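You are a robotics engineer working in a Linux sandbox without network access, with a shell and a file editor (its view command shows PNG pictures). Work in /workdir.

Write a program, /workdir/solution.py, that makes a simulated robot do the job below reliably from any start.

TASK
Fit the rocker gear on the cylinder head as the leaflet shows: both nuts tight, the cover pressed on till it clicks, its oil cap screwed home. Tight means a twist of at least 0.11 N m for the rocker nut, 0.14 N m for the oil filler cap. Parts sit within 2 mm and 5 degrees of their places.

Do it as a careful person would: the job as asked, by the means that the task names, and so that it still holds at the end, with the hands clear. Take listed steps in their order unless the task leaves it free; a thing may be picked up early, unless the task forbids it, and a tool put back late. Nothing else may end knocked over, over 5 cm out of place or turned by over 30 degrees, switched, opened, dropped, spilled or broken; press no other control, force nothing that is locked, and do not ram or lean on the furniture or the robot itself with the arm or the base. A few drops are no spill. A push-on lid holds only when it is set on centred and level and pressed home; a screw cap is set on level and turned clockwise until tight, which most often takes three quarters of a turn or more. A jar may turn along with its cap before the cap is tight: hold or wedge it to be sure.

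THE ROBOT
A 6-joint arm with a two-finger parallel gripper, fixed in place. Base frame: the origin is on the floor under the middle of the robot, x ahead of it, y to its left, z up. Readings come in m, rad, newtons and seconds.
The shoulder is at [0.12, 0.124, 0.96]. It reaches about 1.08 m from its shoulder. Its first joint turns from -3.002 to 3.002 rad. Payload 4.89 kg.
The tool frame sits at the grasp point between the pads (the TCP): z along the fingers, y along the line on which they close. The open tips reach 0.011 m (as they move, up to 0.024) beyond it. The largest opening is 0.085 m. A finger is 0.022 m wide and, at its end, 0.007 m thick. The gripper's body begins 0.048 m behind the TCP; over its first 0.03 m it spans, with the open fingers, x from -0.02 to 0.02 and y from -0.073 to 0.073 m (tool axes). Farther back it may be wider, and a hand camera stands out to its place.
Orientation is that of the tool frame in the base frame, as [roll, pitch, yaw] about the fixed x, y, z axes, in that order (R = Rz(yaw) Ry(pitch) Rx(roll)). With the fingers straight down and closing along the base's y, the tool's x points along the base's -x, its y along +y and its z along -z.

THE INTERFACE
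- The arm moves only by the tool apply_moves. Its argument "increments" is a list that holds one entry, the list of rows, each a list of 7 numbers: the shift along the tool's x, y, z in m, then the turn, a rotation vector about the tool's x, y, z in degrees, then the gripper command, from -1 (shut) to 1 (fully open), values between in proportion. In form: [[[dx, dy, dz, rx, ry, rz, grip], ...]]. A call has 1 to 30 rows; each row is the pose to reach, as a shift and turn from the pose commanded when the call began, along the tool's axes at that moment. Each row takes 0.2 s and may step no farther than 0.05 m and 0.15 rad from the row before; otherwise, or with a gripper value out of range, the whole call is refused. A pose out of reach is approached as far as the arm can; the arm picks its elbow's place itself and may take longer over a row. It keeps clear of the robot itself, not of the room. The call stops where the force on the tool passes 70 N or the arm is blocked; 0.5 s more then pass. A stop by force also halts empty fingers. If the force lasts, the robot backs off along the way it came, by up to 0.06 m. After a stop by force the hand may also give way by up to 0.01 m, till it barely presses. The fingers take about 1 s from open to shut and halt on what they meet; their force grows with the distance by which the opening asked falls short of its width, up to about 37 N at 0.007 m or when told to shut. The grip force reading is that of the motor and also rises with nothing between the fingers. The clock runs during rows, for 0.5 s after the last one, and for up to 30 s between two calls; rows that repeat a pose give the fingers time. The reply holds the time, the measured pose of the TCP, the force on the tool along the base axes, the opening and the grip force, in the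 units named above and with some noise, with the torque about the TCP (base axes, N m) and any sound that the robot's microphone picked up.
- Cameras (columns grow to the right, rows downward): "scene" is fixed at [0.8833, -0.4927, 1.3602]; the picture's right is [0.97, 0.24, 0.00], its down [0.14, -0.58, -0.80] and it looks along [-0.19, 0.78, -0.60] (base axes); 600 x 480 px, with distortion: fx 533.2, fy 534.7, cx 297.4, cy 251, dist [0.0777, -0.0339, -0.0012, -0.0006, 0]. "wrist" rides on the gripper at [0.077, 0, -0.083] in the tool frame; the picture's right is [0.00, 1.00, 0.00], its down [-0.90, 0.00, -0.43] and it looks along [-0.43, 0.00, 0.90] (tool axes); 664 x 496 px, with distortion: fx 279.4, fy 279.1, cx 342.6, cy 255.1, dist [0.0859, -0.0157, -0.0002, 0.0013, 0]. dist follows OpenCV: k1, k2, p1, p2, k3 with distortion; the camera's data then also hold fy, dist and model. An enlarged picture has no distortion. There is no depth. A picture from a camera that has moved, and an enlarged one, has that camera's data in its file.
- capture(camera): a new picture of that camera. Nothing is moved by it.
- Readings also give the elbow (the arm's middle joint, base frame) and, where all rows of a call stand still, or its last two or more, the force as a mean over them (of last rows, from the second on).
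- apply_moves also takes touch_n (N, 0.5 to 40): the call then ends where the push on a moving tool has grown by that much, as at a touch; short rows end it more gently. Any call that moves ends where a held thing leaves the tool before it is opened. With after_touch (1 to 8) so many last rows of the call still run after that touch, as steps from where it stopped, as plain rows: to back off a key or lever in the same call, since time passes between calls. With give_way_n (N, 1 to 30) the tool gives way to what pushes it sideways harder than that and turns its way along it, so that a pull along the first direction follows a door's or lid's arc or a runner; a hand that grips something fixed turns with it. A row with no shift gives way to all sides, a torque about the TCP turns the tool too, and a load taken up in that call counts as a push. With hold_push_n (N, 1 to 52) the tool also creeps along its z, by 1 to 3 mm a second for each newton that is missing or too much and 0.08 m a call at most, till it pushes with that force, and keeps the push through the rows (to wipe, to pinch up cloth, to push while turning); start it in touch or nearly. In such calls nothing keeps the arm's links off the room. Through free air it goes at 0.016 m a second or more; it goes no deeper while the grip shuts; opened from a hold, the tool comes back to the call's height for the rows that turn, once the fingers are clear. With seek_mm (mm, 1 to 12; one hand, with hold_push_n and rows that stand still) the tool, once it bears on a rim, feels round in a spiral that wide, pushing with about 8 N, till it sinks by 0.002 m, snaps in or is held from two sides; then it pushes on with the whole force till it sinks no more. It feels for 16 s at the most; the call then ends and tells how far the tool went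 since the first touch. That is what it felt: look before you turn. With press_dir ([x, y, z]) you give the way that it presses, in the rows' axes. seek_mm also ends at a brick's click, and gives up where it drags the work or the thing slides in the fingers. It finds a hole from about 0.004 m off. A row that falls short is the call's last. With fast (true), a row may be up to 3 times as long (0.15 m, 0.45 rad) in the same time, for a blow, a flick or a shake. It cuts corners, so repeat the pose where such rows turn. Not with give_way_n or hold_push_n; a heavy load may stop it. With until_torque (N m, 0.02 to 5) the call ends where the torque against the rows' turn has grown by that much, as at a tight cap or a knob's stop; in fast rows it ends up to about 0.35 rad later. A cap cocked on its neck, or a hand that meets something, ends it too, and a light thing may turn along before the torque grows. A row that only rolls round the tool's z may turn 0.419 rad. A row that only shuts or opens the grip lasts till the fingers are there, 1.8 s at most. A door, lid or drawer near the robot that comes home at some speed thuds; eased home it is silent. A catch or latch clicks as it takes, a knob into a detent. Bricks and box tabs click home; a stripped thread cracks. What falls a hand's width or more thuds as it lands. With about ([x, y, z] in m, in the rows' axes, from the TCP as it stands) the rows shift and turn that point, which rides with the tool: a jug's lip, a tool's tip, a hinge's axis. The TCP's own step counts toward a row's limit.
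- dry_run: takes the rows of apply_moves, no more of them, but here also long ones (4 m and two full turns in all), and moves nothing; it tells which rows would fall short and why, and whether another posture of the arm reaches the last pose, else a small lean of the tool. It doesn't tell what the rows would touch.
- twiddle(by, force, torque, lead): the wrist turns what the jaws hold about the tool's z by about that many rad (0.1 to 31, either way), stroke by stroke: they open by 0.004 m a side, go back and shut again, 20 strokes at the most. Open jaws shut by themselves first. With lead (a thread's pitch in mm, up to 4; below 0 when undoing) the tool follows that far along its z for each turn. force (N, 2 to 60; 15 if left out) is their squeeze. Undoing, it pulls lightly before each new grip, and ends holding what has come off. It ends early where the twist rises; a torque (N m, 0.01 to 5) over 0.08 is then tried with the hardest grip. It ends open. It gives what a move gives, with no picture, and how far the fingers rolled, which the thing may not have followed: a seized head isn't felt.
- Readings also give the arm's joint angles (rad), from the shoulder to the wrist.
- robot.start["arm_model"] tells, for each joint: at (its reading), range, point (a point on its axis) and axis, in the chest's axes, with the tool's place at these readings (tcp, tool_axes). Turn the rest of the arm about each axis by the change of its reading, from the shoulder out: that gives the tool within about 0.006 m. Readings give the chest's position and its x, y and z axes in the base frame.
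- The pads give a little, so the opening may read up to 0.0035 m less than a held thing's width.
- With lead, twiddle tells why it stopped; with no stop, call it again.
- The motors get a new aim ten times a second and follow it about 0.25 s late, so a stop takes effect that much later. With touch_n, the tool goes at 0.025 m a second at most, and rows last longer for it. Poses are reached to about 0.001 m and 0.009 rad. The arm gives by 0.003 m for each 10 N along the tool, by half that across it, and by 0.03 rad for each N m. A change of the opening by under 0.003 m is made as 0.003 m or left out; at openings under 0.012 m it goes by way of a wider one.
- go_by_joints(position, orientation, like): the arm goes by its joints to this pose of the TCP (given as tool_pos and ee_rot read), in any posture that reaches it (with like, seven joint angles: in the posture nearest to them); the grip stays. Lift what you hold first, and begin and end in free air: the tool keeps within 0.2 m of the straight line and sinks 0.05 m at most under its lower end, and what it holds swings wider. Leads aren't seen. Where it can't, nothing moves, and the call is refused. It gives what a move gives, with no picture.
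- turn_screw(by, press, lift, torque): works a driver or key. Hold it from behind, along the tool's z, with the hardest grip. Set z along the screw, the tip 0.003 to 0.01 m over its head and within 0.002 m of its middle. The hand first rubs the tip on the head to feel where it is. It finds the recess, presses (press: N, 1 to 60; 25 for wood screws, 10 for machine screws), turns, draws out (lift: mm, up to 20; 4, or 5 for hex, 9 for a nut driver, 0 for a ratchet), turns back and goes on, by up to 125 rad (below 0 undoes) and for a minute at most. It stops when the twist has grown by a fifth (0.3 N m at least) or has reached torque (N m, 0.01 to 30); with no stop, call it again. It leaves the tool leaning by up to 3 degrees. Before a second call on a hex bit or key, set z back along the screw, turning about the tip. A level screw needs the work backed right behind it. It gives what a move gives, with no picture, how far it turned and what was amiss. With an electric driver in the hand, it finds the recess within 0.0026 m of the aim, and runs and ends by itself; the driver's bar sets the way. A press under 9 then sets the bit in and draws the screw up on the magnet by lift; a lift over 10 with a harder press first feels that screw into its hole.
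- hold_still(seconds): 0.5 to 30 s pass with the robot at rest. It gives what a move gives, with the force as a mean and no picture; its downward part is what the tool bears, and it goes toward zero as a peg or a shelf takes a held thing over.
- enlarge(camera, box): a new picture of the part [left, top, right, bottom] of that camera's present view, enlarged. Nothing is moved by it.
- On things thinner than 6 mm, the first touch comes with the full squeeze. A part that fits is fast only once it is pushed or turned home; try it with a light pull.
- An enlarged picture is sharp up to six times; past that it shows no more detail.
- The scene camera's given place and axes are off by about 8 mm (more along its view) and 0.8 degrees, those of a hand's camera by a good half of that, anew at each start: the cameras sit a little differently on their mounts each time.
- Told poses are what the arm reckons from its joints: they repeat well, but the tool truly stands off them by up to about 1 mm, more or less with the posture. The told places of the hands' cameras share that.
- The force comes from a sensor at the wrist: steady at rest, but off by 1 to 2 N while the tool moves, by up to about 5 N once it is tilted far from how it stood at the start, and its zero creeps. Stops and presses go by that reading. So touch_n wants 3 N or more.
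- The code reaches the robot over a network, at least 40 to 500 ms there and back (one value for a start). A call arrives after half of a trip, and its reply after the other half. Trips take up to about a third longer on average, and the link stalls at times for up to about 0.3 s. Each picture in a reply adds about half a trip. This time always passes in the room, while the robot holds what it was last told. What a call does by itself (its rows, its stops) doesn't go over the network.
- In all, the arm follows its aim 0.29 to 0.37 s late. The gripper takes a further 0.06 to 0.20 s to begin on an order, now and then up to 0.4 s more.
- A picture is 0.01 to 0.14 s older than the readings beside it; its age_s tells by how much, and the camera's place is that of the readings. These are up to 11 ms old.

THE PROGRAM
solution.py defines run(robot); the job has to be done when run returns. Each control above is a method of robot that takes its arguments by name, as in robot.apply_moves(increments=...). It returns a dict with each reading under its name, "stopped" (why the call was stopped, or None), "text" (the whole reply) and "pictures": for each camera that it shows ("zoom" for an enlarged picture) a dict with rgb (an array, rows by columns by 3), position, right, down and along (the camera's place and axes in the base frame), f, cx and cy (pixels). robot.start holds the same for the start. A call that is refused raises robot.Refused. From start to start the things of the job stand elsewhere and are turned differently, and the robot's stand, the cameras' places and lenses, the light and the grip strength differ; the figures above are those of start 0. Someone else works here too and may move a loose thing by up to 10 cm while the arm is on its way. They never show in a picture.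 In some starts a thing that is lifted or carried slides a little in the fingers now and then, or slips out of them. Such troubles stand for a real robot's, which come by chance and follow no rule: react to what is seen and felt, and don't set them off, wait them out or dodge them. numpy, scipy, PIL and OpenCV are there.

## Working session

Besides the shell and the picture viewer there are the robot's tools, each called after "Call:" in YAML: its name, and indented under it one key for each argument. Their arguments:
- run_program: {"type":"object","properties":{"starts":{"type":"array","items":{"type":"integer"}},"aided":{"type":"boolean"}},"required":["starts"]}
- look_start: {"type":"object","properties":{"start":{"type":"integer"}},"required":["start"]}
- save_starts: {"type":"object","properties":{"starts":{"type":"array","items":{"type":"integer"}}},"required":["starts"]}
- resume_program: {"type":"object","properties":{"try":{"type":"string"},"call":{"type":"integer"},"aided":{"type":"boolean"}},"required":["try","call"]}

Start 0 reads:
time: 0.0
tool_pos: [0.553, -0.0894, 1.0979]
ee_rot: [-3.141, -0.002, -3.14]
force: [0.0, 0.0, 0.0]
moment: [0.0, 0.0, 0.0]
opening: 0.0853
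grip_force: 0.0
joint angles: [-0.45, -0.016, 0.0, 1.702, 1.684, 1.571, -0.45]
elbow: [0.0569, 0.009, 1.3849]
chest position: [0.0001, -0.0, 0.9598]
chest axes: [[1.0, 0.0, 0.0], [0.0, 1.0, 0.0], [0.0, 0.0, 1.0]]
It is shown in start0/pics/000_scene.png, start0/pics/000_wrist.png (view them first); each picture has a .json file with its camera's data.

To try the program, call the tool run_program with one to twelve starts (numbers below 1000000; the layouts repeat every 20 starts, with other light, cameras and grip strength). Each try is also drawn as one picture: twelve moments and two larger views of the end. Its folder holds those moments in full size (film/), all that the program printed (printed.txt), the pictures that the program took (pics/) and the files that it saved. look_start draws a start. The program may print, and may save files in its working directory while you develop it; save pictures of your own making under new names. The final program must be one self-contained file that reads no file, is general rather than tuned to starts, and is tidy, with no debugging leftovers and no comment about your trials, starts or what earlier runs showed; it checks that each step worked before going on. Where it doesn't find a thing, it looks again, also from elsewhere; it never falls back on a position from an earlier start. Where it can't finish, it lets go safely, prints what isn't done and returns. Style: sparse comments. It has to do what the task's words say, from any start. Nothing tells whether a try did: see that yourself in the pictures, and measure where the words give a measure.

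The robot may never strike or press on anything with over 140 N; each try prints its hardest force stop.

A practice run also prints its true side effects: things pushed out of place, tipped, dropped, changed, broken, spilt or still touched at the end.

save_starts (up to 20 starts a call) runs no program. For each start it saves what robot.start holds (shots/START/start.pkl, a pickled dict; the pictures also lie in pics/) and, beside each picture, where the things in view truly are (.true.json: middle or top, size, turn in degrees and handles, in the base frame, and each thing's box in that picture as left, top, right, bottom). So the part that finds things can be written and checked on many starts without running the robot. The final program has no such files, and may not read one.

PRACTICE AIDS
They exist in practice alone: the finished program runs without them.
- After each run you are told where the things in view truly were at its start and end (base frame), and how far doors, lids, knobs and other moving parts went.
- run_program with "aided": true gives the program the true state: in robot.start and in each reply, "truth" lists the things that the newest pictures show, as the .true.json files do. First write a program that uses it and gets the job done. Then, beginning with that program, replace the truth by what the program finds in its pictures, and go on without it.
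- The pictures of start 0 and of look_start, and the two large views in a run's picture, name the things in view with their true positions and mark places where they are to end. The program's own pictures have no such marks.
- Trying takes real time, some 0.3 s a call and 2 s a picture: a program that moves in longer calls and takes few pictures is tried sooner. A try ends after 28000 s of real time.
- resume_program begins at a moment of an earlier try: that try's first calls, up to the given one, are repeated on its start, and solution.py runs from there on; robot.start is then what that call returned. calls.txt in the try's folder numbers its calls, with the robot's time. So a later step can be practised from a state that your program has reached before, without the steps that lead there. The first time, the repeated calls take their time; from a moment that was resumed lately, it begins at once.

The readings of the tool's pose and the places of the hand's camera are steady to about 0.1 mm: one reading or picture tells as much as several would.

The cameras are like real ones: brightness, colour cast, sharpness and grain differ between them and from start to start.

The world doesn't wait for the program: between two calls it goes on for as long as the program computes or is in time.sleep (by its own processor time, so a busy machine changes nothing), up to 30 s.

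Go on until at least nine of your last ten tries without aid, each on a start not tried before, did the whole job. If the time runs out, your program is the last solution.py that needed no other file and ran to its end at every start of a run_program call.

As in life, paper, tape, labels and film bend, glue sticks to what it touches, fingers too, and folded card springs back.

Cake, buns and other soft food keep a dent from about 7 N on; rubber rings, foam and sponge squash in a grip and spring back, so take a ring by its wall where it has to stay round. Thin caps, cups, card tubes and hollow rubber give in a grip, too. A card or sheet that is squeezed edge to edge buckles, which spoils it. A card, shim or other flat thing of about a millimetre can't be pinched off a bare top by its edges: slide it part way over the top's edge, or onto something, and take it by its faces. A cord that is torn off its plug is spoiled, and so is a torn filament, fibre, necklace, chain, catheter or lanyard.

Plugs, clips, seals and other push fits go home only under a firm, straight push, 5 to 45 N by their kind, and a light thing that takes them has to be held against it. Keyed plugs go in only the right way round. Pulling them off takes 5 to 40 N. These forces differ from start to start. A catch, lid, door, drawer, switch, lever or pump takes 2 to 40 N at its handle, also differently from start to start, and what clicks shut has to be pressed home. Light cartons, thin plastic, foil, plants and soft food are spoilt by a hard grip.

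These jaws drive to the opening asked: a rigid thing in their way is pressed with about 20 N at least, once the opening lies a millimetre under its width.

```bash
cd /workdir; ls -laR . | head -50; cat start0/pics/*.json; nproc; python3 -c "import cv2, scipy, numpy; print(cv2.__version__, scipy.__version__, numpy.__version__)"
```

```text
.:
total 16
drwxr-xr-x  4 agent agent 4096 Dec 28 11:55 .
drwxr-xr-x 22 root  root  4096 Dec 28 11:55 ..
drwxr-xr-x  2 agent agent 4096 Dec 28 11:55 pics
drwxr-xr-x  3 agent agent 4096 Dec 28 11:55 start0

./pics:
total 8
drwxr-xr-x 2 agent agent 4096 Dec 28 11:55 .
drwxr-xr-x 4 agent agent 4096 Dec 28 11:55 ..

./start0:
total 12
drwxr-xr-x 3 agent agent 4096 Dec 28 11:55 .
drwxr-xr-x 4 agent agent 4096 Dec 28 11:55 ..
drwxr-xr-x 2 agent agent 4096 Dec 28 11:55 pics

./start0/pics:
total 856
drwxr-xr-x 2 agent agent   4096 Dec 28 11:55 .
drwxr-xr-x 3 agent agent   4096 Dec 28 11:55 ..
-rw-r--r-- 1 agent agent    278 Jan  1  1970 000_scene.json
-rw-r--r-- 1 agent agent 395006 Jan  1  1970 000_scene.png
-rw-r--r-- 1 agent agent    277 Jan  1  1970 000_wrist.json
-rw-r--r-- 1 agent agent 462635 Jan  1  1970 000_wrist.png
{"position": [0.8833, -0.4927, 1.3602], "right": [0.9707, 0.2404, 0.0], "down": [0.1434, -0.5792, -0.8025], "along": [-0.1929, 0.7789, -0.5967], "f": 533.2, "cx": 297.4, "cy": 251.0, "fy": 534.7, "dist": [0.0777, -0.0339, -0.0012, -0.0006, 0], "model": "radial", "age_s": 0.032}{"position": [0.4754, -0.0882, 1.1805], "right": [-0.0007, 1.0, -0.0011], "down": [0.9029, 0.0011, 0.4299], "along": [0.4299, -0.0007, -0.9029], "f": 279.4, "cx": 342.6, "cy": 255.1, "fy": 279.1, "dist": [0.0859, -0.0157, -0.0002, 0.0013, 0], "model": "radial", "age_s": 0.033}2
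4.12.0 1.16.1 2.3.5
```

View /workdir/start0/pics/000_scene.png

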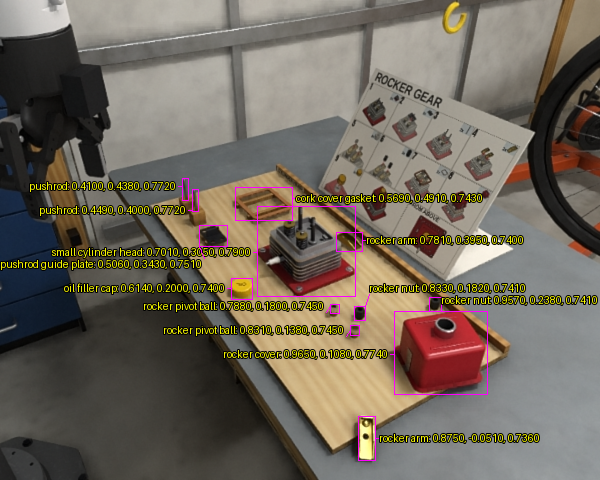

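View /workdir/start0/pics/000_wrist.png

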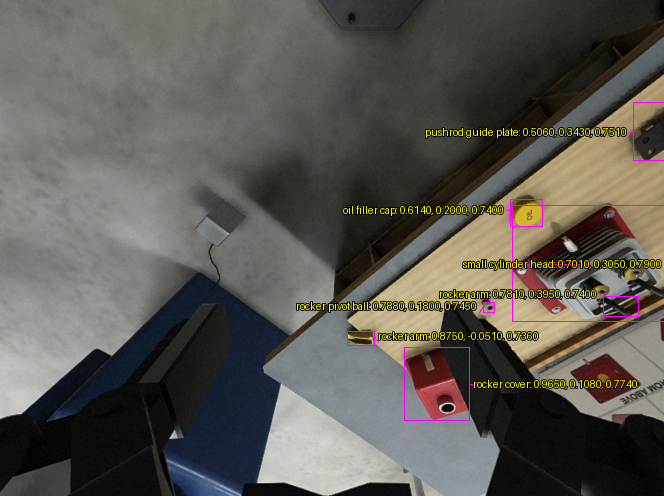

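Call:
save_starts:
  starts: [0,1,2,3,4,5,6,7,8,9,10,11,12,13,14,15,16,17,18,19]

```text
shots/0: start.pkl, pics/000_scene.true.json, pics/000_wrist.true.json
shots/1: start.pkl, pics/000_scene.true.json, pics/000_wrist.true.json
shots/2: start.pkl, pics/000_scene.true.json, pics/000_wrist.true.json
shots/3: start.pkl, pics/000_scene.true.json, pics/000_wrist.true.json
shots/4: start.pkl, pics/000_scene.true.json, pics/000_wrist.true.json
shots/5: start.pkl, pics/000_scene.true.json, pics/000_wrist.true.json
shots/6: start.pkl, pics/000_scene.true.json, pics/000_wrist.true.json
shots/7: start.pkl, pics/000_scene.true.json, pics/000_wrist.true.json
shots/8: start.pkl, pics/000_scene.true.json, pics/000_wrist.true.json
shots/9: start.pkl, pics/000_scene.true.json, pics/000_wrist.true.json
shots/10: start.pkl, pics/000_scene.true.json, pics/000_wrist.true.json
shots/11: start.pkl, pics/000_scene.true.json, pics/000_wrist.true.json
shots/12: start.pkl, pics/000_scene.true.json, pics/000_wrist.true.json
shots/13: start.pkl, pics/000_scene.true.json, pics/000_wrist.true.json
shots/14: start.pkl, pics/000_scene.true.json, pics/000_wrist.true.json
shots/15: start.pkl, pics/000_scene.true.json, pics/000_wrist.true.json
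shots/16: start.pkl, pics/000_scene.true.json, pics/000_wrist.true.json
shots/17: start.pkl, pics/000_scene.true.json, pics/000_wrist.true.json
shots/18: start.pkl, pics/000_scene.true.json, pics/000_wrist.true.json
shots/19: start.pkl, pics/000_scene.true.json, pics/000_wrist.true.json
```

```bash
cd /workdir; cat > solution.py <<'EOF'
import numpy as np
def run(robot):
    print({k:v for k,v in robot.start.items() if k!='pictures'})
    for box in [(320,60,540,290),(350,70,450,160),(420,100,530,200),(330,130,430,230),(400,170,500,280),(240,190,370,300),(160,170,300,260),(310,280,450,350),(380,300,500,400),(330,400,410,470)]:
        r=robot.enlarge(camera='scene',box=list(box))
        print(r['text'])
        print({k:v for k,v in r['pictures']['zoom'].items() if k!='rgb'}, r['pictures']['zoom']['rgb'].shape)
EOF
```

```text
(no output)
```

Call:
run_program:
  starts: [0]
  aided: true

```text
start 0: the program ran to its end; ended at 1 s after 10 calls; force stops 0; side effects: none; picture: runs/002_start0/film.png
truly, at the start (base frame, m): small cylinder head middle [0.701, 0.305, 0.79], turned -45.0 degrees; pushrod guide plate middle [0.506, 0.343, 0.751], turned -45.0 degrees; pushrod middle [0.41, 0.438, 0.772], turned -45.0 degrees; rocker arm middle [0.875, -0.051, 0.736], turned 10.0 degrees; rocker pivot ball middle [0.788, 0.18, 0.745], turned -45.0 degrees; pushrod middle [0.449, 0.4, 0.772], turned -45.0 degrees; rocker arm middle [0.781, 0.395, 0.74], turned 53.0 degrees; rocker pivot ball middle [0.831, 0.138, 0.745], turned -45.0 degrees; cork cover gasket middle [0.569, 0.491, 0.743], turned -45.0 degrees; rocker nut middle [0.833, 0.182, 0.741], turned 59.0 degrees; rocker nut middle [0.957, 0.238, 0.741], turned 14.0 degrees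; rocker cover middle [0.965, 0.108, 0.774], turned 27.0 degrees; oil filler cap middle [0.614, 0.2, 0.74], turned -159.0 degrees
truly, at the end (base frame, m): small cylinder head middle [0.701, 0.305, 0.79], turned -45.0 degrees; pushrod guide plate middle [0.506, 0.343, 0.751], turned -45.0 degrees; pushrod middle [0.41, 0.438, 0.772], turned -45.0 degrees; rocker arm middle [0.875, -0.051, 0.736], turned 10.0 degrees; rocker pivot ball middle [0.788, 0.18, 0.745], turned -45.0 degrees; pushrod middle [0.449, 0.4, 0.772], turned -45.0 degrees; rocker arm middle [0.781, 0.395, 0.74], turned 53.0 degrees; rocker pivot ball middle [0.831, 0.138, 0.745], turned -45.0 degrees; cork cover gasket middle [0.569, 0.491, 0.743], turned -45.0 degrees; rocker nut middle [0.833, 0.182, 0.741], turned 59.0 degrees; rocker nut middle [0.957, 0.238, 0.741], turned 14.0 degrees; rocker cover middle [0.965, 0.108, 0.774], turned 27.0 degrees; oil filler cap middle [0.614, 0.2, 0.74], turned -159.0 degrees
.5792, -0.8025]), 'along': array([-0.1929,  0.7789, -0.5967]), 'f': 2875.9, 'cx': -249.0, 'cy': 963.6, 'age_s': 0.024} (479, 600, 3)
4.84 times; it has an f, cx and cy of its own
{'position': array([ 0.8833, -0.4927,  1.3602]), 'right': array([0.9707, 0.2404, 0.    ]), 'down': array([ 0.1434, -0.5792, -0.8025]), 'along': array([-0.1929,  0.7789, -0.5967]), 'f': 2579.2, 'cx': -549.0, 'cy': 720.8, 'age_s': 0.037} (479, 600, 3)
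4.83 times; it has an f, cx and cy of its own
{'position': array([ 0.8833, -0.4927,  1.3602]), 'right': array([0.9707, 0.2404, 0.    ]), 'down': array([ 0.1434, -0.5792, -0.8025]), 'along': array([-0.1929,  0.7789, -0.5967]), 'f': 2572.8, 'cx': -96.8, 'cy': 579.2, 'age_s': 0.037} (479, 600, 3)
4.38 times; it has an f, cx and cy of its own
{'position': array([ 0.8833, -0.4927,  1.3602]), 'right': array([0.9707, 0.2404, 0.    ]), 'down': array([ 0.1434, -0.5792, -0.8025]), 'along': array([-0.1929,  0.7789, -0.5967]), 'f': 2336.2, 'cx': -363.5, 'cy': 352.0, 'age_s': 0.027} (479, 600, 3)
4.37 times; it has an f, cx and cy of its own
{'position': array([ 0.8833, -0.4927,  1.3602]), 'right': array([0.9707, 0.2404, 0.    ]), 'down': array([ 0.1434, -0.5792, -0.8025]), 'along': array([-0.1929,  0.7789, -0.5967]), 'f': 2329.2, 'cx': 266.6, 'cy': 265.4, 'age_s': 0.026} (479, 600, 3)
4.31 times; it has an f, cx and cy of its own
{'position': array([ 0.8833, -0.4927,  1.3602]), 'right': array([0.9707, 0.2404, 0.    ]), 'down': array([ 0.1434, -0.5792, -0.8025]), 'along': array([-0.1929,  0.7789, -0.5967]), 'f': 2296.4, 'cx': 588.6, 'cy': 393.5, 'age_s': 0.049} (479, 600, 3)
4.31 times; it has an f, cx and cy of its own
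{'position': array([ 0.8833, -0.4927,  1.3602]), 'right': array([0.9707, 0.2404, 0.    ]), 'down': array([ 0.1434, -0.5792, -0.8025]), 'along': array([-0.1929,  0.7789, -0.5967]), 'f': 2299.2, 'cx': -54.4, 'cy': -35.4, 'age_s': 0.039} (479, 600, 3)
4.83 times; it has an f, cx and cy of its own
{'position': array([ 0.8833, -0.4927,  1.3602]), 'right': array([0.9707, 0.2404, 0.    ]), 'down': array([ 0.1434, -0.5792, -0.8025]), 'along': array([-0.1929,  0.7789, -0.5967]), 'f': 2572.8, 'cx': -382.0, 'cy': -234.1, 'age_s': 0.039} (479, 600, 3)
6.97 times; it has an f, cx and cy of its own
{'position': array([ 0.8833, -0.4927,  1.3602]), 'right': array([0.9707, 0.2404, 0.    ]), 'down': array([ 0.1434, -0.5792, -0.8025]), 'along': array([-0.1929,  0.7789, -0.5967]), 'f': 3717.3, 'cx': -202.0, 'cy': -1028.2, 'age_s': 0.028} (479, 600, 3)
```

```bash
cd /workdir; ls -R runs | head -60; head -c 6000 runs/002_start0/printed.txt; cat shots/0/pics/000_scene.true.json
```

```text
runs:
002_start0

runs/002_start0:
calls.txt
film
film.png
pics
printed.txt
solution.py

runs/002_start0/film:
00_0s.png
01_0s.png
02_0s.png
03_0s.png
04_0s.png
05_0s.png
06_1s.png
07_1s.png
08_1s.png
09_1s.png
10_1s.png
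11_1s.png

runs/002_start0/pics:
000_scene.json
000_scene.png
000_wrist.json
000_wrist.png
001_zoom.json
001_zoom.png
002_zoom.json
002_zoom.png
003_zoom.json
003_zoom.png
004_zoom.json
004_zoom.png
005_zoom.json
005_zoom.png
006_zoom.json
006_zoom.png
007_zoom.json
007_zoom.png
008_zoom.json
008_zoom.png
009_zoom.json
009_zoom.png
010_zoom.json
010_zoom.png
{'stopped': None, 'text': 'time: 0.0\ntool_pos: [0.553, -0.0894, 1.0979]\nee_rot: [-3.141, -0.002, -3.14]\nforce: [0.0, 0.0, 0.0]\nmoment: [0.0, 0.0, 0.0]\nopening: 0.0853\ngrip_force: 0.0\njoint angles: [-0.45, -0.016, 0.0, 1.702, 1.684, 1.571, -0.45]\nelbow: [0.0569, 0.009, 1.3849]\nchest position: [0.0001, -0.0, 0.9598]\nchest axes: [[1.0, 0.0, 0.0], [0.0, 1.0, 0.0], [0.0, 0.0, 1.0]]', 'time': 0.0, 'tool_pos': [0.553, -0.0894, 1.0979], 'ee_rot': [-3.141, -0.002, -3.14], 'force': [0.0, 0.0, 0.0], 'moment': [0.0, 0.0, 0.0], 'opening': 0.0853, 'grip_force': 0.0, 'joint angles': [-0.45, -0.016, 0.0, 1.702, 1.684, 1.571, -0.45], 'elbow': [0.0569, 0.009, 1.3849], 'chest position': [0.0001, -0.0, 0.9598], 'chest axes': [[1.0, 0.0, 0.0], [0.0, 1.0, 0.0], [0.0, 0.0, 1.0]], 'truth': [{'name': 'small cylinder head', 'centre': [0.701, 0.305, 0.79], 'size': [0.16, 0.15, 0.116], 'yaw': -45.0, 'tilt': 0, 'foot_top_z': [0.732, 0.848]}, {'name': 'pushrod guide plate', 'centre': [0.506, 0.343, 0.751], 'size': [0.064, 0.038, 0.019], 'yaw': -45.0, 'tilt': 0, 'foot_top_z': [0.742, 0.761]}, {'name': 'pushrod', 'centre': [0.41, 0.438, 0.772], 'size': [0.007, 0.007, 0.08], 'yaw': -45.0, 'tilt': 0, 'foot_top_z': [0.732, 0.812]}, {'name': 'rocker arm', 'centre': [0.875, -0.051, 0.736], 'size': [0.02, 0.054, 0.016], 'yaw': 10.0, 'tilt': 17, 'foot_top_z': [0.72, 0.752]}, {'name': 'rocker pivot ball', 'centre': [0.788, 0.18, 0.745], 'size': [0.015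, 0.015, 0.01], 'yaw': -45.0, 'tilt': 0, 'foot_top_z': [0.74, 0.75]}, {'name': 'pushrod', 'centre': [0.449, 0.4, 0.772], 'size': [0.007, 0.007, 0.08], 'yaw': -45.0, 'tilt': 0, 'foot_top_z': [0.732, 0.812]}, {'name': 'rocker arm', 'centre': [0.781, 0.395, 0.74], 'size': [0.02, 0.054, 0.016], 'yaw': 53.0, 'tilt': 0, 'foot_top_z': [0.732, 0.748]}, {'name': 'rocker pivot ball', 'centre': [0.831, 0.138, 0.745], 'size': [0.015, 0.015, 0.01], 'yaw': -45.0, 'tilt': 0, 'foot_top_z': [0.74, 0.75]}, {'name': 'cork cover gasket', 'centre': [0.569, 0.491, 0.743], 'size': [0.111, 0.097, 0.003], 'yaw': -45.0, 'tilt': 0, 'foot_top_z': [0.742, 0.745]}, {'name': 'rocker nut', 'centre': [0.833, 0.182, 0.741], 'size': [0.018, 0.016, 0.019], 'yaw': 59.0, 'tilt': 0, 'foot_top_z': [0.732, 0.751]}, {'name': 'rocker nut', 'centre': [0.957, 0.238, 0.741], 'size': [0.018, 0.016, 0.019], 'yaw': 14.0, 'tilt': 0, 'foot_top_z': [0.732, 0.751]}, {'name': 'rocker cover', 'centre': [0.965, 0.108, 0.774], 'size': [0.111, 0.097, 0.084], 'yaw': 27.0, 'tilt': 0, 'foot_top_z': [0.732, 0.816]}, {'name': 'oil filler cap', 'centre': [0.614, 0.2, 0.74], 'size': [0.039, 0.039, 0.017], 'yaw': -159.0, 'tilt': 0, 'foot_top_z': [0.732, 0.749]}], 'arm_model': {'at': [-0.4496, -0.01501, 0.0, 1.701, 1.68494, 1.57149, -0.45064], 'range': [[-2.96706, 2.96706], [-1.65806, 1.95477], [0.0, 0.0], [0.03491, 2.86234], [-1.15192, 4.76475], [-2.96706, 2.96706], [-3.05433, 3.05433]], 'point': [[0.06, 0.0, 0.0], [0.12, 0.1243, 0.0], [0.12, 0.1243, 0.0], [0.0573, 0.0091, 0.425], [0.408, -0.1601, 0.3799], [0.4632, -0.0458, 0.3799], [0.5531, -0.0893, 0.2799]], 'axis': [[0.0, 0.0, 1.0], [0.4346, 0.9006, 0.0], [0.0, 0.0, 0.0], [0.4346, 0.9006, 0.0], [-0.4346, -0.9006, 0.0], [-0.9006, 0.4346, 0.0009], [-0.0011, -0.0003, -1.0]], 'slides':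 [False, False, False, False, False, False, False], 'tcp': [0.553, -0.0893, 0.1378], 'tool_axes': [[-1.0, -0.001, 0.0011], [-0.001, 1.0, -0.0003], [-0.0011, -0.0003, -1.0]]}}
2.11 times; it has an f, cx and cy of its own
{'position': array([ 0.8833, -0.4927,  1.3602]), 'right': array([0.9707, 0.2404, 0.    ]), 'down': array([ 0.1434, -0.5792, -0.8025]), 'along': array([-0.1929,  0.7789, -0.5967]), 'f': 1122.8, 'cx': 24.3, 'cy': 396.8, 'age_s': 0.025} (479, 600, 3)
5.39 times; it has an f, cx and cy of its own
{'position': array([ 0.8833, -0.4927,  1.3602]), 'right': array([0.9707, 0.2404, 0.    ]), 'down': array([ 0.1434, -0.5792, -0.8025]), 'along': array([-0.1929,  0.7789, -0.5967]), 'f': 2875.9, 'cx': -249.0, 'cy': 963.6, 'age_s': 0.024} (479, 600, 3)
4.84 times; it has an f, cx and cy of its own
{'position': array([ 0.8833, -0.4927,  1.3602]), 'right': array([0.9707, 0.2404, 0.    ]), 'down': array([ 0.1434, -0.5792, -0.8025]), 'along': array([-0.1929,  0.7789, -0.5967]), 'f': 2579.2, 'cx': -549.0, 'cy': 720.8, 'age_s': 0.037} (479, 600, 3)
4.83 times; it has an f, cx and cy of its own
{'position': array([ 0.8833, -0.4927,  1.3602]), 'right': array([0.9707, 0.2404, 0.    ]), 'down': array([ 0.1434, -0.5792, -0.8025]), 'along': array([-0.1929,  0.7789, -0.5967]), 'f': 2572.8, 'cx': -96.8, 'cy': 579.2, 'age_s': 0.037} (479, 600, 3)
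4.38 times; it has an f, cx and cy of its own
{'position': array([ 0.8833, -0.4927,  1.3602]), 'right': array([0.9707, 0.2404, 0.    ]), 'down': array([ 0.1434, -0.5792, -0.8025]), 'along': array([-0.1929,  0.7789, -0.5967]), 'f': 2336.2, 'cx': -363.5, 'cy': 352.0, 'age_s': 0.027} (479, 600, 3)
4.37 times; it has an f, cx and cy of its own
{'position': array([ 0.8833, -0.4927,  1.3602]), 'right': array([0.9707, 0.2404, 0.    ]), 'down': array([ 0.1434, -0.5792, -0.8025]), 'along': array([-0.1929,  0.7789, -0.5967]), 'f': 2329.2, 'cx': 266.6, 'cy': 265.4, 'age_s': 0.026} (479, 600, 3)
4.31 times; it has an f, cx and cy of its own
{'position': array([ 0.8833, -0.4927,  1.3602]), 'right': array([0.9707, 0.2404, 0.    ]), 'down': array([ 0.1434, -0.5792, -0.8025]), 'along': array([-0.1929,  0.7789, -0.5967]), 'f': 2296.4, 'cx': 588.6, 'cy': 393.5, 'age_s': 0.049} (479, 600, 3)
4.31 times; it has an f, cx and cy of its own
{'position': array([ 0.8833, -0.4927,  1.3602]), 'right': array([0.9707, 0.2404, 0.    ]), 'down': array([ 0.1434, -0.5792, -0.8025]), 'along': array([-0.1929,  0.7789, -0.5967]), 'f': 2299.2, 'cx': -54.4, 'cy': -35.4, 'age_s': 0.039} (479, 600, 3)
4.83 times; it has an f, cx and cy of its own
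{'position': array([ 0.8833, -0.4927,  1.3602]), 'right': array([0.9707, 0.2404, 0.    ]), 'down': array([ 0.1434, -0.5792, -0.8025]), 'along': array([-0.1929,  0.7789, -0.{"time_s": 0.0, "things": [{"name": "small cylinder head", "centre": [0.701, 0.305, 0.79], "size": [0.16, 0.15, 0.116], "yaw": -45.0, "tilt": 0, "foot_top_z": [0.732, 0.848], "box": [257, 206, 355, 296]}, {"name": "pushrod guide plate", "centre": [0.506, 0.343, 0.751], "size": [0.064, 0.038, 0.019], "yaw": -45.0, "tilt": 0, "foot_top_z": [0.742, 0.761], "box": [199, 225, 227, 246]}, {"name": "pushrod", "centre": [0.41, 0.438, 0.772], "size": [0.007, 0.007, 0.08], "yaw": -45.0, "tilt": 0, "foot_top_z": [0.732, 0.812], "box": [182, 178, 188, 200]}, {"name": "rocker arm", "centre": [0.875, -0.051, 0.736], "size": [0.02, 0.054, 0.016], "yaw": 10.0, "tilt": 17, "foot_top_z": [0.72, 0.752], "box": [358, 416, 375, 460]}, {"name": "rocker pivot ball", "centre": [0.788, 0.18, 0.745], "size": [0.015, 0.015, 0.01], "yaw": -45.0, "tilt": 0, "foot_top_z": [0.74, 0.75], "box": [330, 304, 339, 313]}, {"name": "pushrod", "centre": [0.449, 0.4, 0.772], "size": [0.007, 0.007, 0.08], "yaw": -45.0, "tilt": 0, "foot_top_z": [0.732, 0.812], "box": [192, 189, 198, 211]}, {"name": "rocker arm", "centre": [0.781, 0.395, 0.74], "size": [0.02, 0.054, 0.016], "yaw": 53.0, "tilt": 0, "foot_top_z": [0.732, 0.748], "box": [336, 232, 362, 251]}, {"name": "rocker pivot ball", "centre": [0.831, 0.138, 0.745], "size": [0.015, 0.015, 0.01], "yaw": -45.0, "tilt": 0, "foot_top_z": [0.74, 0.75], "box": [350, 325, 359, 335]}, {"name": "cork cover gasket", "centre": [0.569, 0.491, 0.743], "size": [0.111, 0.097, 0.003], "yaw": -45.0, "tilt": 0, "foot_top_z": [0.742, 0.745], "box": [235, 187, 292, 220]}, {"name": "rocker nut", "centre": [0.833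, 0.182, 0.741], "size": [0.018, 0.016, 0.019], "yaw": 59.0, "tilt": 0, "foot_top_z": [0.732, 0.751], "box": [354, 306, 365, 320]}, {"name": "rocker nut", "centre": [0.957, 0.238, 0.741], "size": [0.018, 0.016, 0.019], "yaw": 14.0, "tilt": 0, "foot_top_z": [0.732, 0.751], "box": [429, 297, 441, 311]}, {"name": "rocker cover", "centre": [0.965, 0.108, 0.774], "size": [0.111, 0.097, 0.084], "yaw": 27.0, "tilt": 0, "foot_top_z": [0.732, 0.816], "box": [394, 311, 487, 394]}, {"name": "oil filler cap", "centre": [0.614, 0.2, 0.74], "size": [0.039, 0.039, 0.017], "yaw": -159.0, "tilt": 0, "foot_top_z": [0.732, 0.749], "box": [231, 278, 252, 299]}]}
```

View /workdir/runs/002_start0/pics/001_zoom.png

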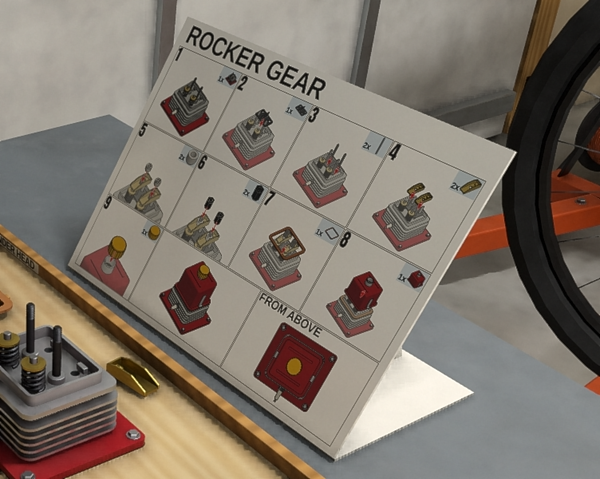

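```bash
cd /workdir; mkdir -p dev; cat > dev/mont.py <<'EOF'
import sys,cv2,numpy as np
def mont(files,out,cols=2,scale=1.0):
    ims=[cv2.imread(f) if isinstance(f,str) else f for f in files]
    ims=[cv2.resize(i,None,fx=scale,fy=scale,interpolation=cv2.INTER_AREA if scale<1 else cv2.INTER_CUBIC) for i in ims]
    h=max(i.shape[0] for i in ims);w=max(i.shape[1] for i in ims)
    rows=(len(ims)+cols-1)//cols
    M=np.zeros((rows*h,cols*w,3),np.uint8)
    for k,i in enumerate(ims):
        M[(k//cols)*h:(k//cols)*h+i.shape[0],(k%cols)*w:(k%cols)*w+i.shape[1]]=i
    cv2.imwrite(out,M)
if __name__=='__main__':
    mont(sys.argv[4:],sys.argv[1],int(sys.argv[2]),float(sys.argv[3]))
EOF
python3 dev/mont.py /tmp/m1.png 2 1 runs/002_start0/pics/00[2345]_zoom.png;python3 dev/mont.py /tmp/m2.png 2 1 runs/002_start0/pics/00[6789]_zoom.png
```

```text
(no output)
```

View /tmp/m1.png

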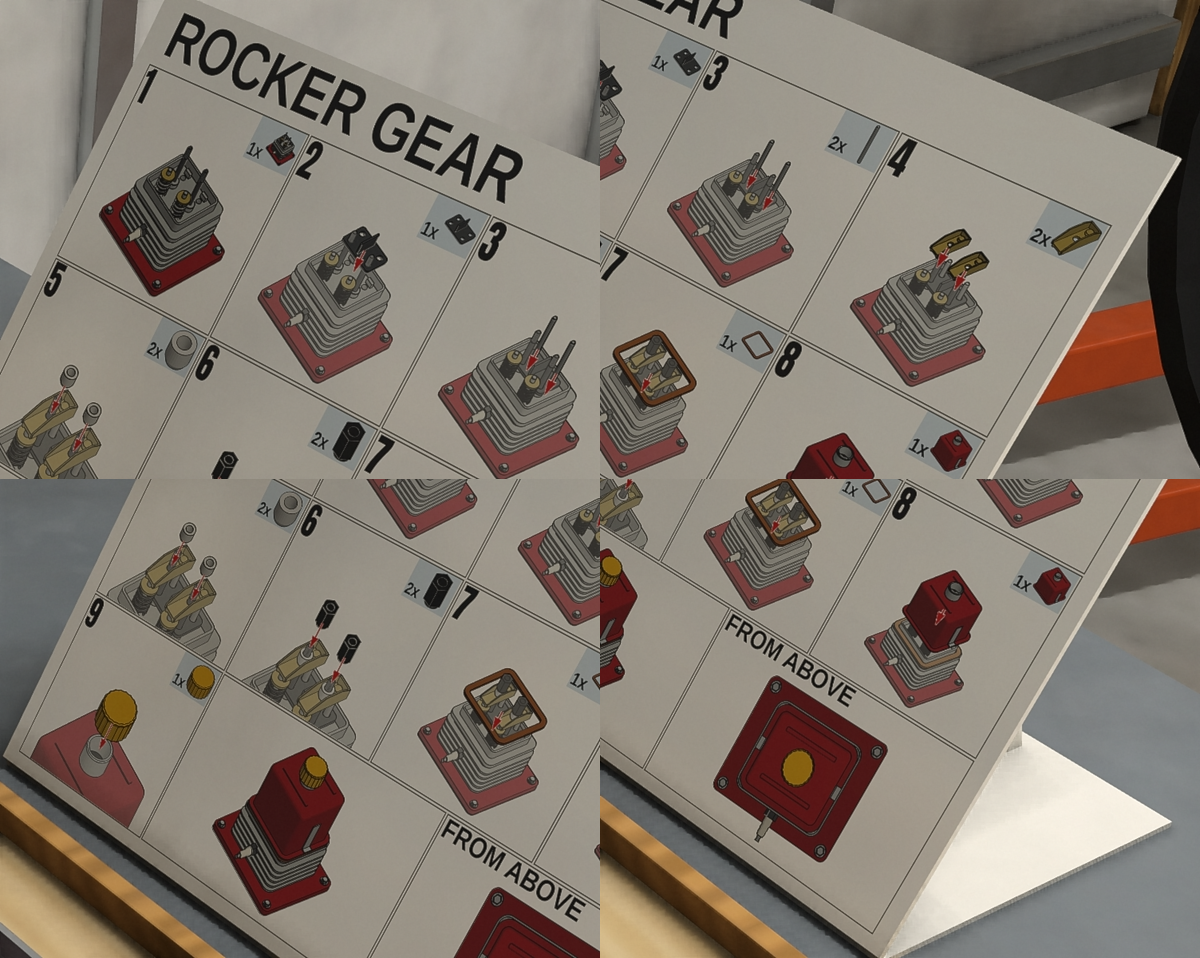

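View /tmp/m2.png

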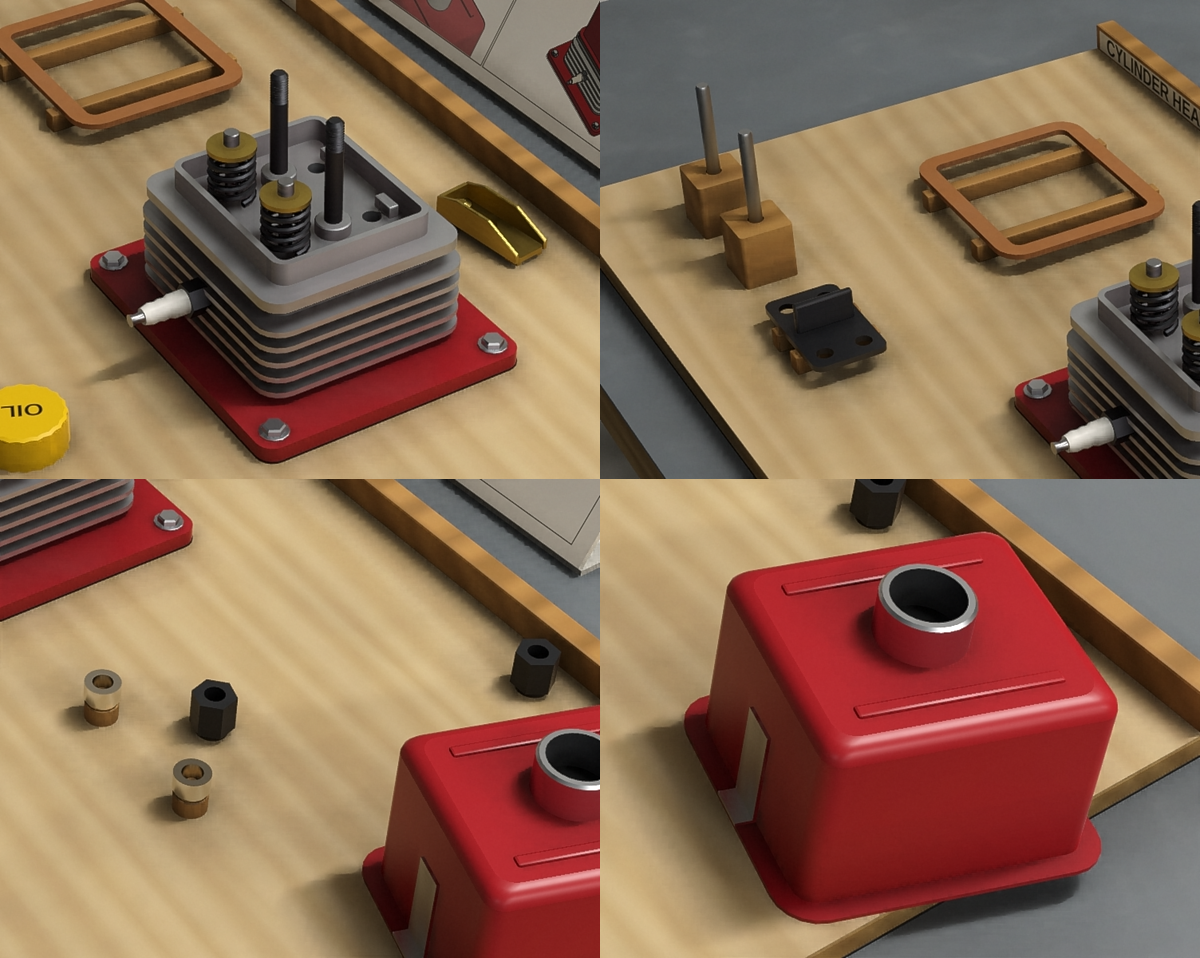

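```bash
cd /workdir; python3 dev/mont.py /tmp/m1.png 3 1 shots/{1,2,3,4,5,6}/pics/000_scene.png;python3 dev/mont.py /tmp/m2.png 3 1 shots/{7,8,9,10,11,12}/pics/000_scene.png; python3 dev/mont.py /tmp/m3.png 3 1 shots/{13,14,15,16,17,18,19}/pics/000_scene.png
cat > dev/lay.py <<'EOF'
import pickle,json,numpy as np
for s in range(20):
    st=pickle.load(open(f'shots/{s}/start.pkl','rb'))
    T=json.load(open(f'shots/{s}/pics/000_scene.true.json'))['things']
    h=[t for t in T if 'head' in t['name']][0]
    a=np.radians(h['yaw']);R=np.array([[np.cos(a),np.sin(a)],[-np.sin(a),np.cos(a)]])
    sc=st['pictures']['scene']
    print(s,'head',h['centre'],h['yaw'],h['size'],'tool',st['tool_pos'],st['ee_rot'],'cam',sc['position'],sc['along'],sc['f'], len(T), st['chest position'])
    print('    ',' | '.join('%s %d,%d z%d y%d%s'%(t['name'].split()[-1][:4],*(1000*R@(np.array(t['centre'][:2])-h['centre'][:2])),1000*(t['foot_top_z'][0]-h['foot_top_z'][0]),(t['yaw']-h['yaw']+180)%360-180,' T%d'%t['tilt'] if t['tilt'] else '') for t in T if t is not h))
EOF
python3 dev/lay.py
```

```text
0 head [0.701, 0.305, 0.79] -45.0 [0.16, 0.15, 0.116] tool [0.553, -0.0894, 1.0979] [-3.141, -0.002, -3.14] cam [ 0.8833 -0.4927  1.3602] [-0.1929  0.7789 -0.5967] 533.2 13 [0.0001, -0.0, 0.9598]
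     plat -164,-111 z10 y0 | push -299,-111 z0 y0 | arm 374,-128 z-12 y55 T17 | ball 149,-26 z8 y0 | push -245,-111 z0 y0 | arm -7,120 z0 y98 | ball 210,-26 z8 y0 | gask -224,38 z10 y0 | nut 180,6 z0 y104 | nut 228,133 z0 y59 | cove 325,47 z0 y72 | cap 12,-135 z0 y-114
1 head [0.644, -0.31, 0.79] -131.0 [0.16, 0.15, 0.116] tool [0.2755, -0.3943, 0.9997] [3.141, 0.0, 3.142] cam [ 0.3437 -0.9053  1.542 ] [ 0.2774  0.5318 -0.8001] 520.1 14 [-0.0, 0.0001, 0.96]
     plat -14,-203 z10 y41 | push -116,-292 z0 y41 | arm 274,-2 z0 y-105 | ball 167,67 z8 y41 | push -75,-256 z0 y41 | arm 394,121 z-4 y136 T5 | ball 212,106 z8 y41 | gask -158,-129 z10 y41 | nut 323,17 z0 y-108 | nut 77,205 z0 y-88 | cove 232,237 z0 y116 | cap -49,-330 z-12 y133 T30 | boar 40,-16 z-12 y41
2 head [0.645, 0.142, 0.79] -116.0 [0.16, 0.15, 0.116] tool [0.5357, 0.1634, 1.0527] [3.14, -0.002, 3.141] cam [ 0.7431 -0.4357  1.5312] [-0.12    0.6157 -0.7788] 553.1 14 [0.0001, -0.0, 0.9598]
     plat -55,-181 z10 y71 | push -100,-310 z0 y71 | arm -191,-66 z0 y120 | ball -33,142 z8 y71 | push -82,-258 z0 y71 | arm 106,257 z0 y-42 | ball -14,200 z8 y71 | gask -217,-190 z10 y71 | nut -42,310 z0 y-174 | nut 182,241 z-16 y69 T90 | cove -112,239 z0 y71 | cap -153,111 z0 y-48 | boar -101,8 z-12 y71
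3 head [0.632, 0.178, 0.79] 130.0 [0.16, 0.15, 0.116] tool [0.5079, 0.2435, 1.0154] [3.142, 0.0, 3.141] cam [ 0.799  -0.6099  1.4897] [-0.1819  0.678  -0.7122] 521.4 14 [0.0, -0.0, 0.9599]
     plat 94,131 z10 y-175 | push 229,142 z0 y-175 | arm -170,-115 z0 y66 | ball -211,19 z8 y-175 | push 174,138 z0 y-175 | arm -209,-38 z0 y-83 | ball -271,14 z8 y-175 | gask 167,-12 z10 y-175 | nut -352,137 z0 y-151 | nut -173,4 z0 y-72 | cove -457,65 z-12 y67 T8 | cap -43,170 z0 y174 | boar -60,12 z-12 y-175
4 head [0.726, 0.196, 0.79] 38.0 [0.16, 0.15, 0.116] tool [0.3935, 0.3421, 0.9957] [3.141, 0.0, -3.142] cam [ 1.0412 -0.5284  1.4537] [-0.3585  0.6514 -0.6687] 560.6 14 [-0.0003, -0.0001, 0.96]
     plat -169,140 z10 y-83 | push -186,274 z0 y-83 | arm 3,-137 z0 y111 | ball -47,-161 z8 y-83 | push -180,219 z0 y-83 | arm -94,-266 z0 y-161 | ball -40,-222 z8 y-83 | gask -28,218 z10 y-83 | nut -181,-285 z0 y126 | nut -97,-373 z0 y-114 | cove 83,-315 z0 y-102 | cap -210,-128 z-15 y-145 T31 | boar -45,-11 z-12 y-83
5 head [0.78, 0.285, 0.79] 177.0 [0.16, 0.15, 0.116] tool [0.4258, 0.2613, 1.0908] [-3.142, 0.002, 3.141] cam [ 0.7038 -0.3799  1.6051] [ 0.0324  0.5774 -0.8158] 531.5 13 [-0.0001, -0.0, 0.9601]
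     plat 203,23 z10 y138 | push 302,-67 z0 y138 | arm 116,115 z0 y63 | ball -88,170 z8 y138 | push 261,-30 z0 y138 | arm -120,375 z0 y-17 | ball -133,211 z8 y138 | gask 146,-128 z10 y138 | nut 138,153 z0 y169 | nut 24,251 z0 y110 | cove -275,224 z0 y157 | cap 116,-218 z0 y-57
6 head [0.74, 0.188, 0.79] 26.0 [0.16, 0.15, 0.116] tool [0.4299, -0.106, 1.0349] [3.142, 0.0, -3.142] cam [ 0.795  -0.6414  1.3526] [-0.1544  0.8109 -0.5645] 580.7 13 [0.0, 0.0001, 0.9598]
     plat -204,115 z10 y-71 | push -248,242 z0 y-71 | arm 2,-345 z0 y10 | ball -22,-154 z8 y-71 | push -230,190 z0 y-71 | arm -70,-193 z0 y-7 | ball -2,-212 z8 y-71 | gask -82,220 z10 y-71 | nut 57,-311 z0 y-87 | nut -83,-340 z0 y-57 | cove 117,-194 z0 y-163 | cap -328,274 z-15 y57 T28
7 head [0.386, -0.701, 0.79] -84.0 [0.16, 0.15, 0.116] tool [0.1702, -0.5151, 1.0904] [-3.14, 0.0, 3.141] cam [ 0.8045 -0.0527  1.9125] [-0.307  -0.4329 -0.8475] 652.5 13 [0.0, 0.0, 0.9599]
     plat -129,213 z10 y-96 | push -115,347 z0 y-96 | arm -150,105 z0 y-18 | ball -77,-108 z8 y-96 | push -121,293 z0 y-96 | arm -253,-278 z-13 y-53 T19 | ball -84,-168 z8 y-96 | gask 26,257 z10 y-96 | nut -259,-168 z-16 y81 T90 | nut -157,-20 z0 y-129 | cove -44,-325 z0 y132 | cap -216,-11 z0 y164
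8 head [0.43, 0.661, 0.79] 0.0 [0.16, 0.15, 0.116] tool [0.401, 0.1827, 1.0516] [-3.141, 0.0, 3.14] cam [1.3109 0.0729 1.6093] [-0.699   0.3694 -0.6124] 652.5 13 [0.0, -0.0, 0.9599]
     plat -164,-110 z10 y0 | push -300,-110 z0 y0 | arm 246,-171 z0 y103 | ball 149,-26 z8 y0 | push -245,-110 z0 y0 | arm 313,-95 z0 y-81 | ball 210,-26 z8 y0 | gask -225,38 z10 y0 | nut 325,-6 z0 y-135 | nut 10,-169 z0 y-58 | cove 182,85 z0 y-162 | cap -371,-89 z-13 y-88 T34
9 head [0.748, 0.118, 0.79] 132.0 [0.16, 0.15, 0.116] tool [0.5565, 0.2482, 1.0899] [-3.141, 0.002, -3.141] cam [ 0.8951 -0.4732  1.6225] [-0.1718  0.5624 -0.8088] 529.3 14 [0.0002, -0.0001, 0.9601]
     plat 177,71 z10 y-177 | push 311,78 z0 y-177 | arm -307,92 z0 y54 | ball -132,-29 z8 y-177 | push 256,75 z0 y-177 | arm -184,-136 z0 y-132 | ball -193,-32 z8 y-177 | gask 244,-74 z10 y-177 | nut 24,-108 z0 y-39 | nut -28,123 z0 y-59 | cove -373,-24 z-12 y12 T9 | cap 364,-12 z0 y97 | boar 17,-41 z-12 y-177
10 head [0.725, 0.291, 0.79] -50.0 [0.16, 0.15, 0.116] tool [0.3309, 0.4656, 1.0612] [-3.142, -0.002, 3.142] cam [ 1.0104 -0.244   1.6062] [-0.2887  0.5306 -0.7969] 449.2 13 [-0.0, -0.0, 0.9599]
     plat -135,-80 z10 y5 | push -269,-92 z0 y5 | arm 365,-68 z0 y10 | ball 171,31 z8 y5 | push -215,-86 z0 y5 | arm 266,-106 z0 y121 | ball 230,37 z8 y5 | gask -207,63 z10 y5 | nut 110,165 z0 y-84 | nut 198,140 z0 y143 | cove 348,138 z0 y176 | cap 47,-128 z0 y-26
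11 head [0.771, 0.305, 0.79] -45.0 [0.16, 0.15, 0.116] tool [0.424, 0.2893, 1.0381] [3.14, -0.002, -3.141] cam [ 0.9942 -0.7494  1.5521] [-0.2076  0.802  -0.5601] 652.5 13 [0.0001, 0.0002, 0.9599]
     plat -164,-111 z10 y0 | push -299,-111 z0 y0 | arm 307,9 z0 y-80 | ball 150,-26 z8 y0 | push -244,-110 z0 y0 | arm -26,123 z0 y131 | ball 210,-25 z8 y0 | gask -224,38 z10 y0 | nut 251,-137 z0 y90 | nut 39,-144 z0 y19 | cove 173,72 z0 y-80 | cap -134,-189 z-13 y101 T23
12 head [0.774, 0.155, 0.79] 29.0 [0.16, 0.15, 0.116] tool [0.3478, 0.3185, 1.0063] [-3.142, 0.0, -3.142] cam [ 0.8738 -0.4702  1.6178] [-0.1669  0.6035 -0.7797] 576.8 13 [-0.0, 0.0, 0.9601]
     plat -184,75 z10 y-74 | push -221,204 z0 y-74 | arm -190,-81 z0 y-106 | ball -16,-204 z8 y-74 | push -206,151 z0 y-74 | arm 74,-113 z0 y-91 | ball 0,-262 z8 y-74 | gask -57,173 z10 y-74 | nut -49,-201 z0 y24 | nut 45,-186 z0 y-136 | cove 136,-305 z0 y-160 | cap -285,141 z-15 y157 T24
13 head [0.755, -0.257, 0.79] -180.0 [0.16, 0.15, 0.116] tool [0.3059, -0.4398, 1.0536] [-3.14, 0.0, -3.14] cam [ 0.2666 -0.723   1.647 ] [ 0.4119  0.3848 -0.826 ] 623.9 13 [0.0002, 0.0, 0.96]
     plat 155,-92 z10 y90 | push 155,-227 z0 y90 | arm -75,131 z0 y-167 | ball 69,222 z8 y90 | push 155,-172 z0 y90 | arm 42,446 z-13 y134 T18 | ball 69,283 z8 y90 | gask 4,-152 z10 y90 | nut -32,203 z0 y142 | nut 13,385 z0 y133 | cove -18,298 z0 y-5 | cap 205,-305 z-15 y132 T24
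14 head [0.361, 0.654, 0.79] 4.0 [0.16, 0.15, 0.116] tool [0.5698, 0.1458, 1.0684] [3.141, 0.0, 3.14] cam [-0.1834  0.056   1.3976] [ 0.6466  0.4632 -0.6061] 476.8 13 [0.0001, -0.0001, 0.96]
     plat -149,-43 z10 y-4 | push -284,-34 z0 y-4 | arm 317,-104 z0 y96 | ball 170,19 z8 y-4 | push -229,-38 z0 y-4 | arm 17,167 z0 y55 | ball 230,14 z8 y-4 | gask -198,110 z10 y-4 | nut 131,90 z0 y-80 | nut 261,19 z0 y102 | cove 407,11 z-12 y165 T9 | cap -296,-91 z0 y127
15 head [0.269, -0.665, 0.79] -135.0 [0.16, 0.15, 0.116] tool [0.1047, -0.61, 1.0463] [3.141, 0.0, 3.14] cam [-0.4541 -0.7672  1.3655] [ 0.7718  0.1666 -0.6136] 566.2 14 [-0.0001, 0.0001, 0.9598]
     plat -165,-110 z10 y0 | push -299,-110 z0 y0 | arm -58,-144 z0 y-131 | ball 149,-25 z8 y0 | push -244,-110 z0 y0 | arm 152,-182 z-13 y36 T19 | ball 209,-25 z8 y0 | gask -224,39 z10 y0 | nut 313,-73 z0 y54 | nut 13,105 z0 y-65 | cove 185,62 z0 y-27 | cap -370,-144 z-16 y69 T37 | boar 0,-5 z-12 y0
16 head [0.65, -0.547, 0.79] -8.0 [0.16, 0.15, 0.116] tool [0.3617, -0.4673, 0.9979] [-3.141, 0.0, 3.141] cam [0.5744 0.1754 1.4467] [-0.1277 -0.7134 -0.689 ] 563.3 14 [0.0002, 0.0001, 0.9599]
     plat -19,217 z10 y-127 | push 62,325 z0 y-127 | arm -216,-289 z-5 y-19 T6 | ball -140,-85 z8 y-127 | push 29,281 z0 y-127 | arm -205,13 z0 y13 | ball -177,-132 z8 y-127 | gask 136,175 z10 y-127 | nut -241,-237 z0 y-17 | nut -319,-46 z-12 y115 | cove -327,-203 z0 y-48 | cap -68,278 z-16 y-178 T27 | boar -34,22 z-12 y-127
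17 head [0.798, -0.283, 0.79] 96.0 [0.16, 0.15, 0.116] tool [0.5959, 0.1284, 1.0613] [-3.141, -0.002, -3.142] cam [ 0.5636 -0.8842  1.505 ] [ 0.1117  0.6203 -0.7763] 511.4 13 [-0.0001, 0.0001, 0.9602]
     plat 237,174 z10 y174 | push 371,160 z0 y174 | arm -227,289 z-8 y148 T11 | ball -84,122 z8 y174 | push 317,165 z0 y174 | arm -125,269 z-5 y-33 T7 | ball -144,128 z8 y174 | gask 281,18 z10 y174 | nut -294,300 z-12 y-125 T90 | nut -159,51 z0 y105 | cove -32,199 z0 y85 | cap 123,209 z0 y-164
18 head [0.581, 0.11, 0.79] -51.0 [0.16, 0.15, 0.116] tool [0.3909, 0.3139, 1.0485] [3.14, -0.002, 3.139] cam [ 0.7251 -0.3902  1.5769] [-0.1375  0.5537 -0.8213] 509.9 14 [-0.0, 0.0001, 0.9599]
     plat -168,-6 z10 y6 | push -302,-20 z0 y6 | arm 29,227 z0 y-145 | ball 136,111 z8 y6 | push -247,-14 z0 y6 | arm 346,42 z-4 y-102 T5 | ball 195,117 z8 y6 | gask -243,136 z10 y6 | nut 247,17 z0 y157 | nut 160,83 z0 y-176 | cove 189,222 z0 y6 | cap -181,225 z0 y174 | boar -14,115 z-12 y6
19 head [0.686, 0.215, 0.79] -140.0 [0.16, 0.15, 0.116] tool [0.6337, -0.0955, 1.0542] [3.141, 0.0, 3.142] cam [ 0.6615 -0.5767  1.3535] [-0.0742  0.8253 -0.5598] 576.6 14 [-0.0001, -0.0001, 0.96]
     plat 151,-155 z10 y95 | push 163,-289 z0 y95 | arm 111,257 z0 y170 | ball 39,151 z8 y95 | push 158,-234 z0 y95 | arm 194,-2 z-5 y62 T7 | ball 34,210 z8 y95 | gask 7,-227 z10 y95 | nut -15,342 z0 y-13 | nut 127,187 z0 y-148 | cove -71,205 z0 y95 | cap 62,-333 z0 y-4 | boar 32,0 z-12 y95
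```

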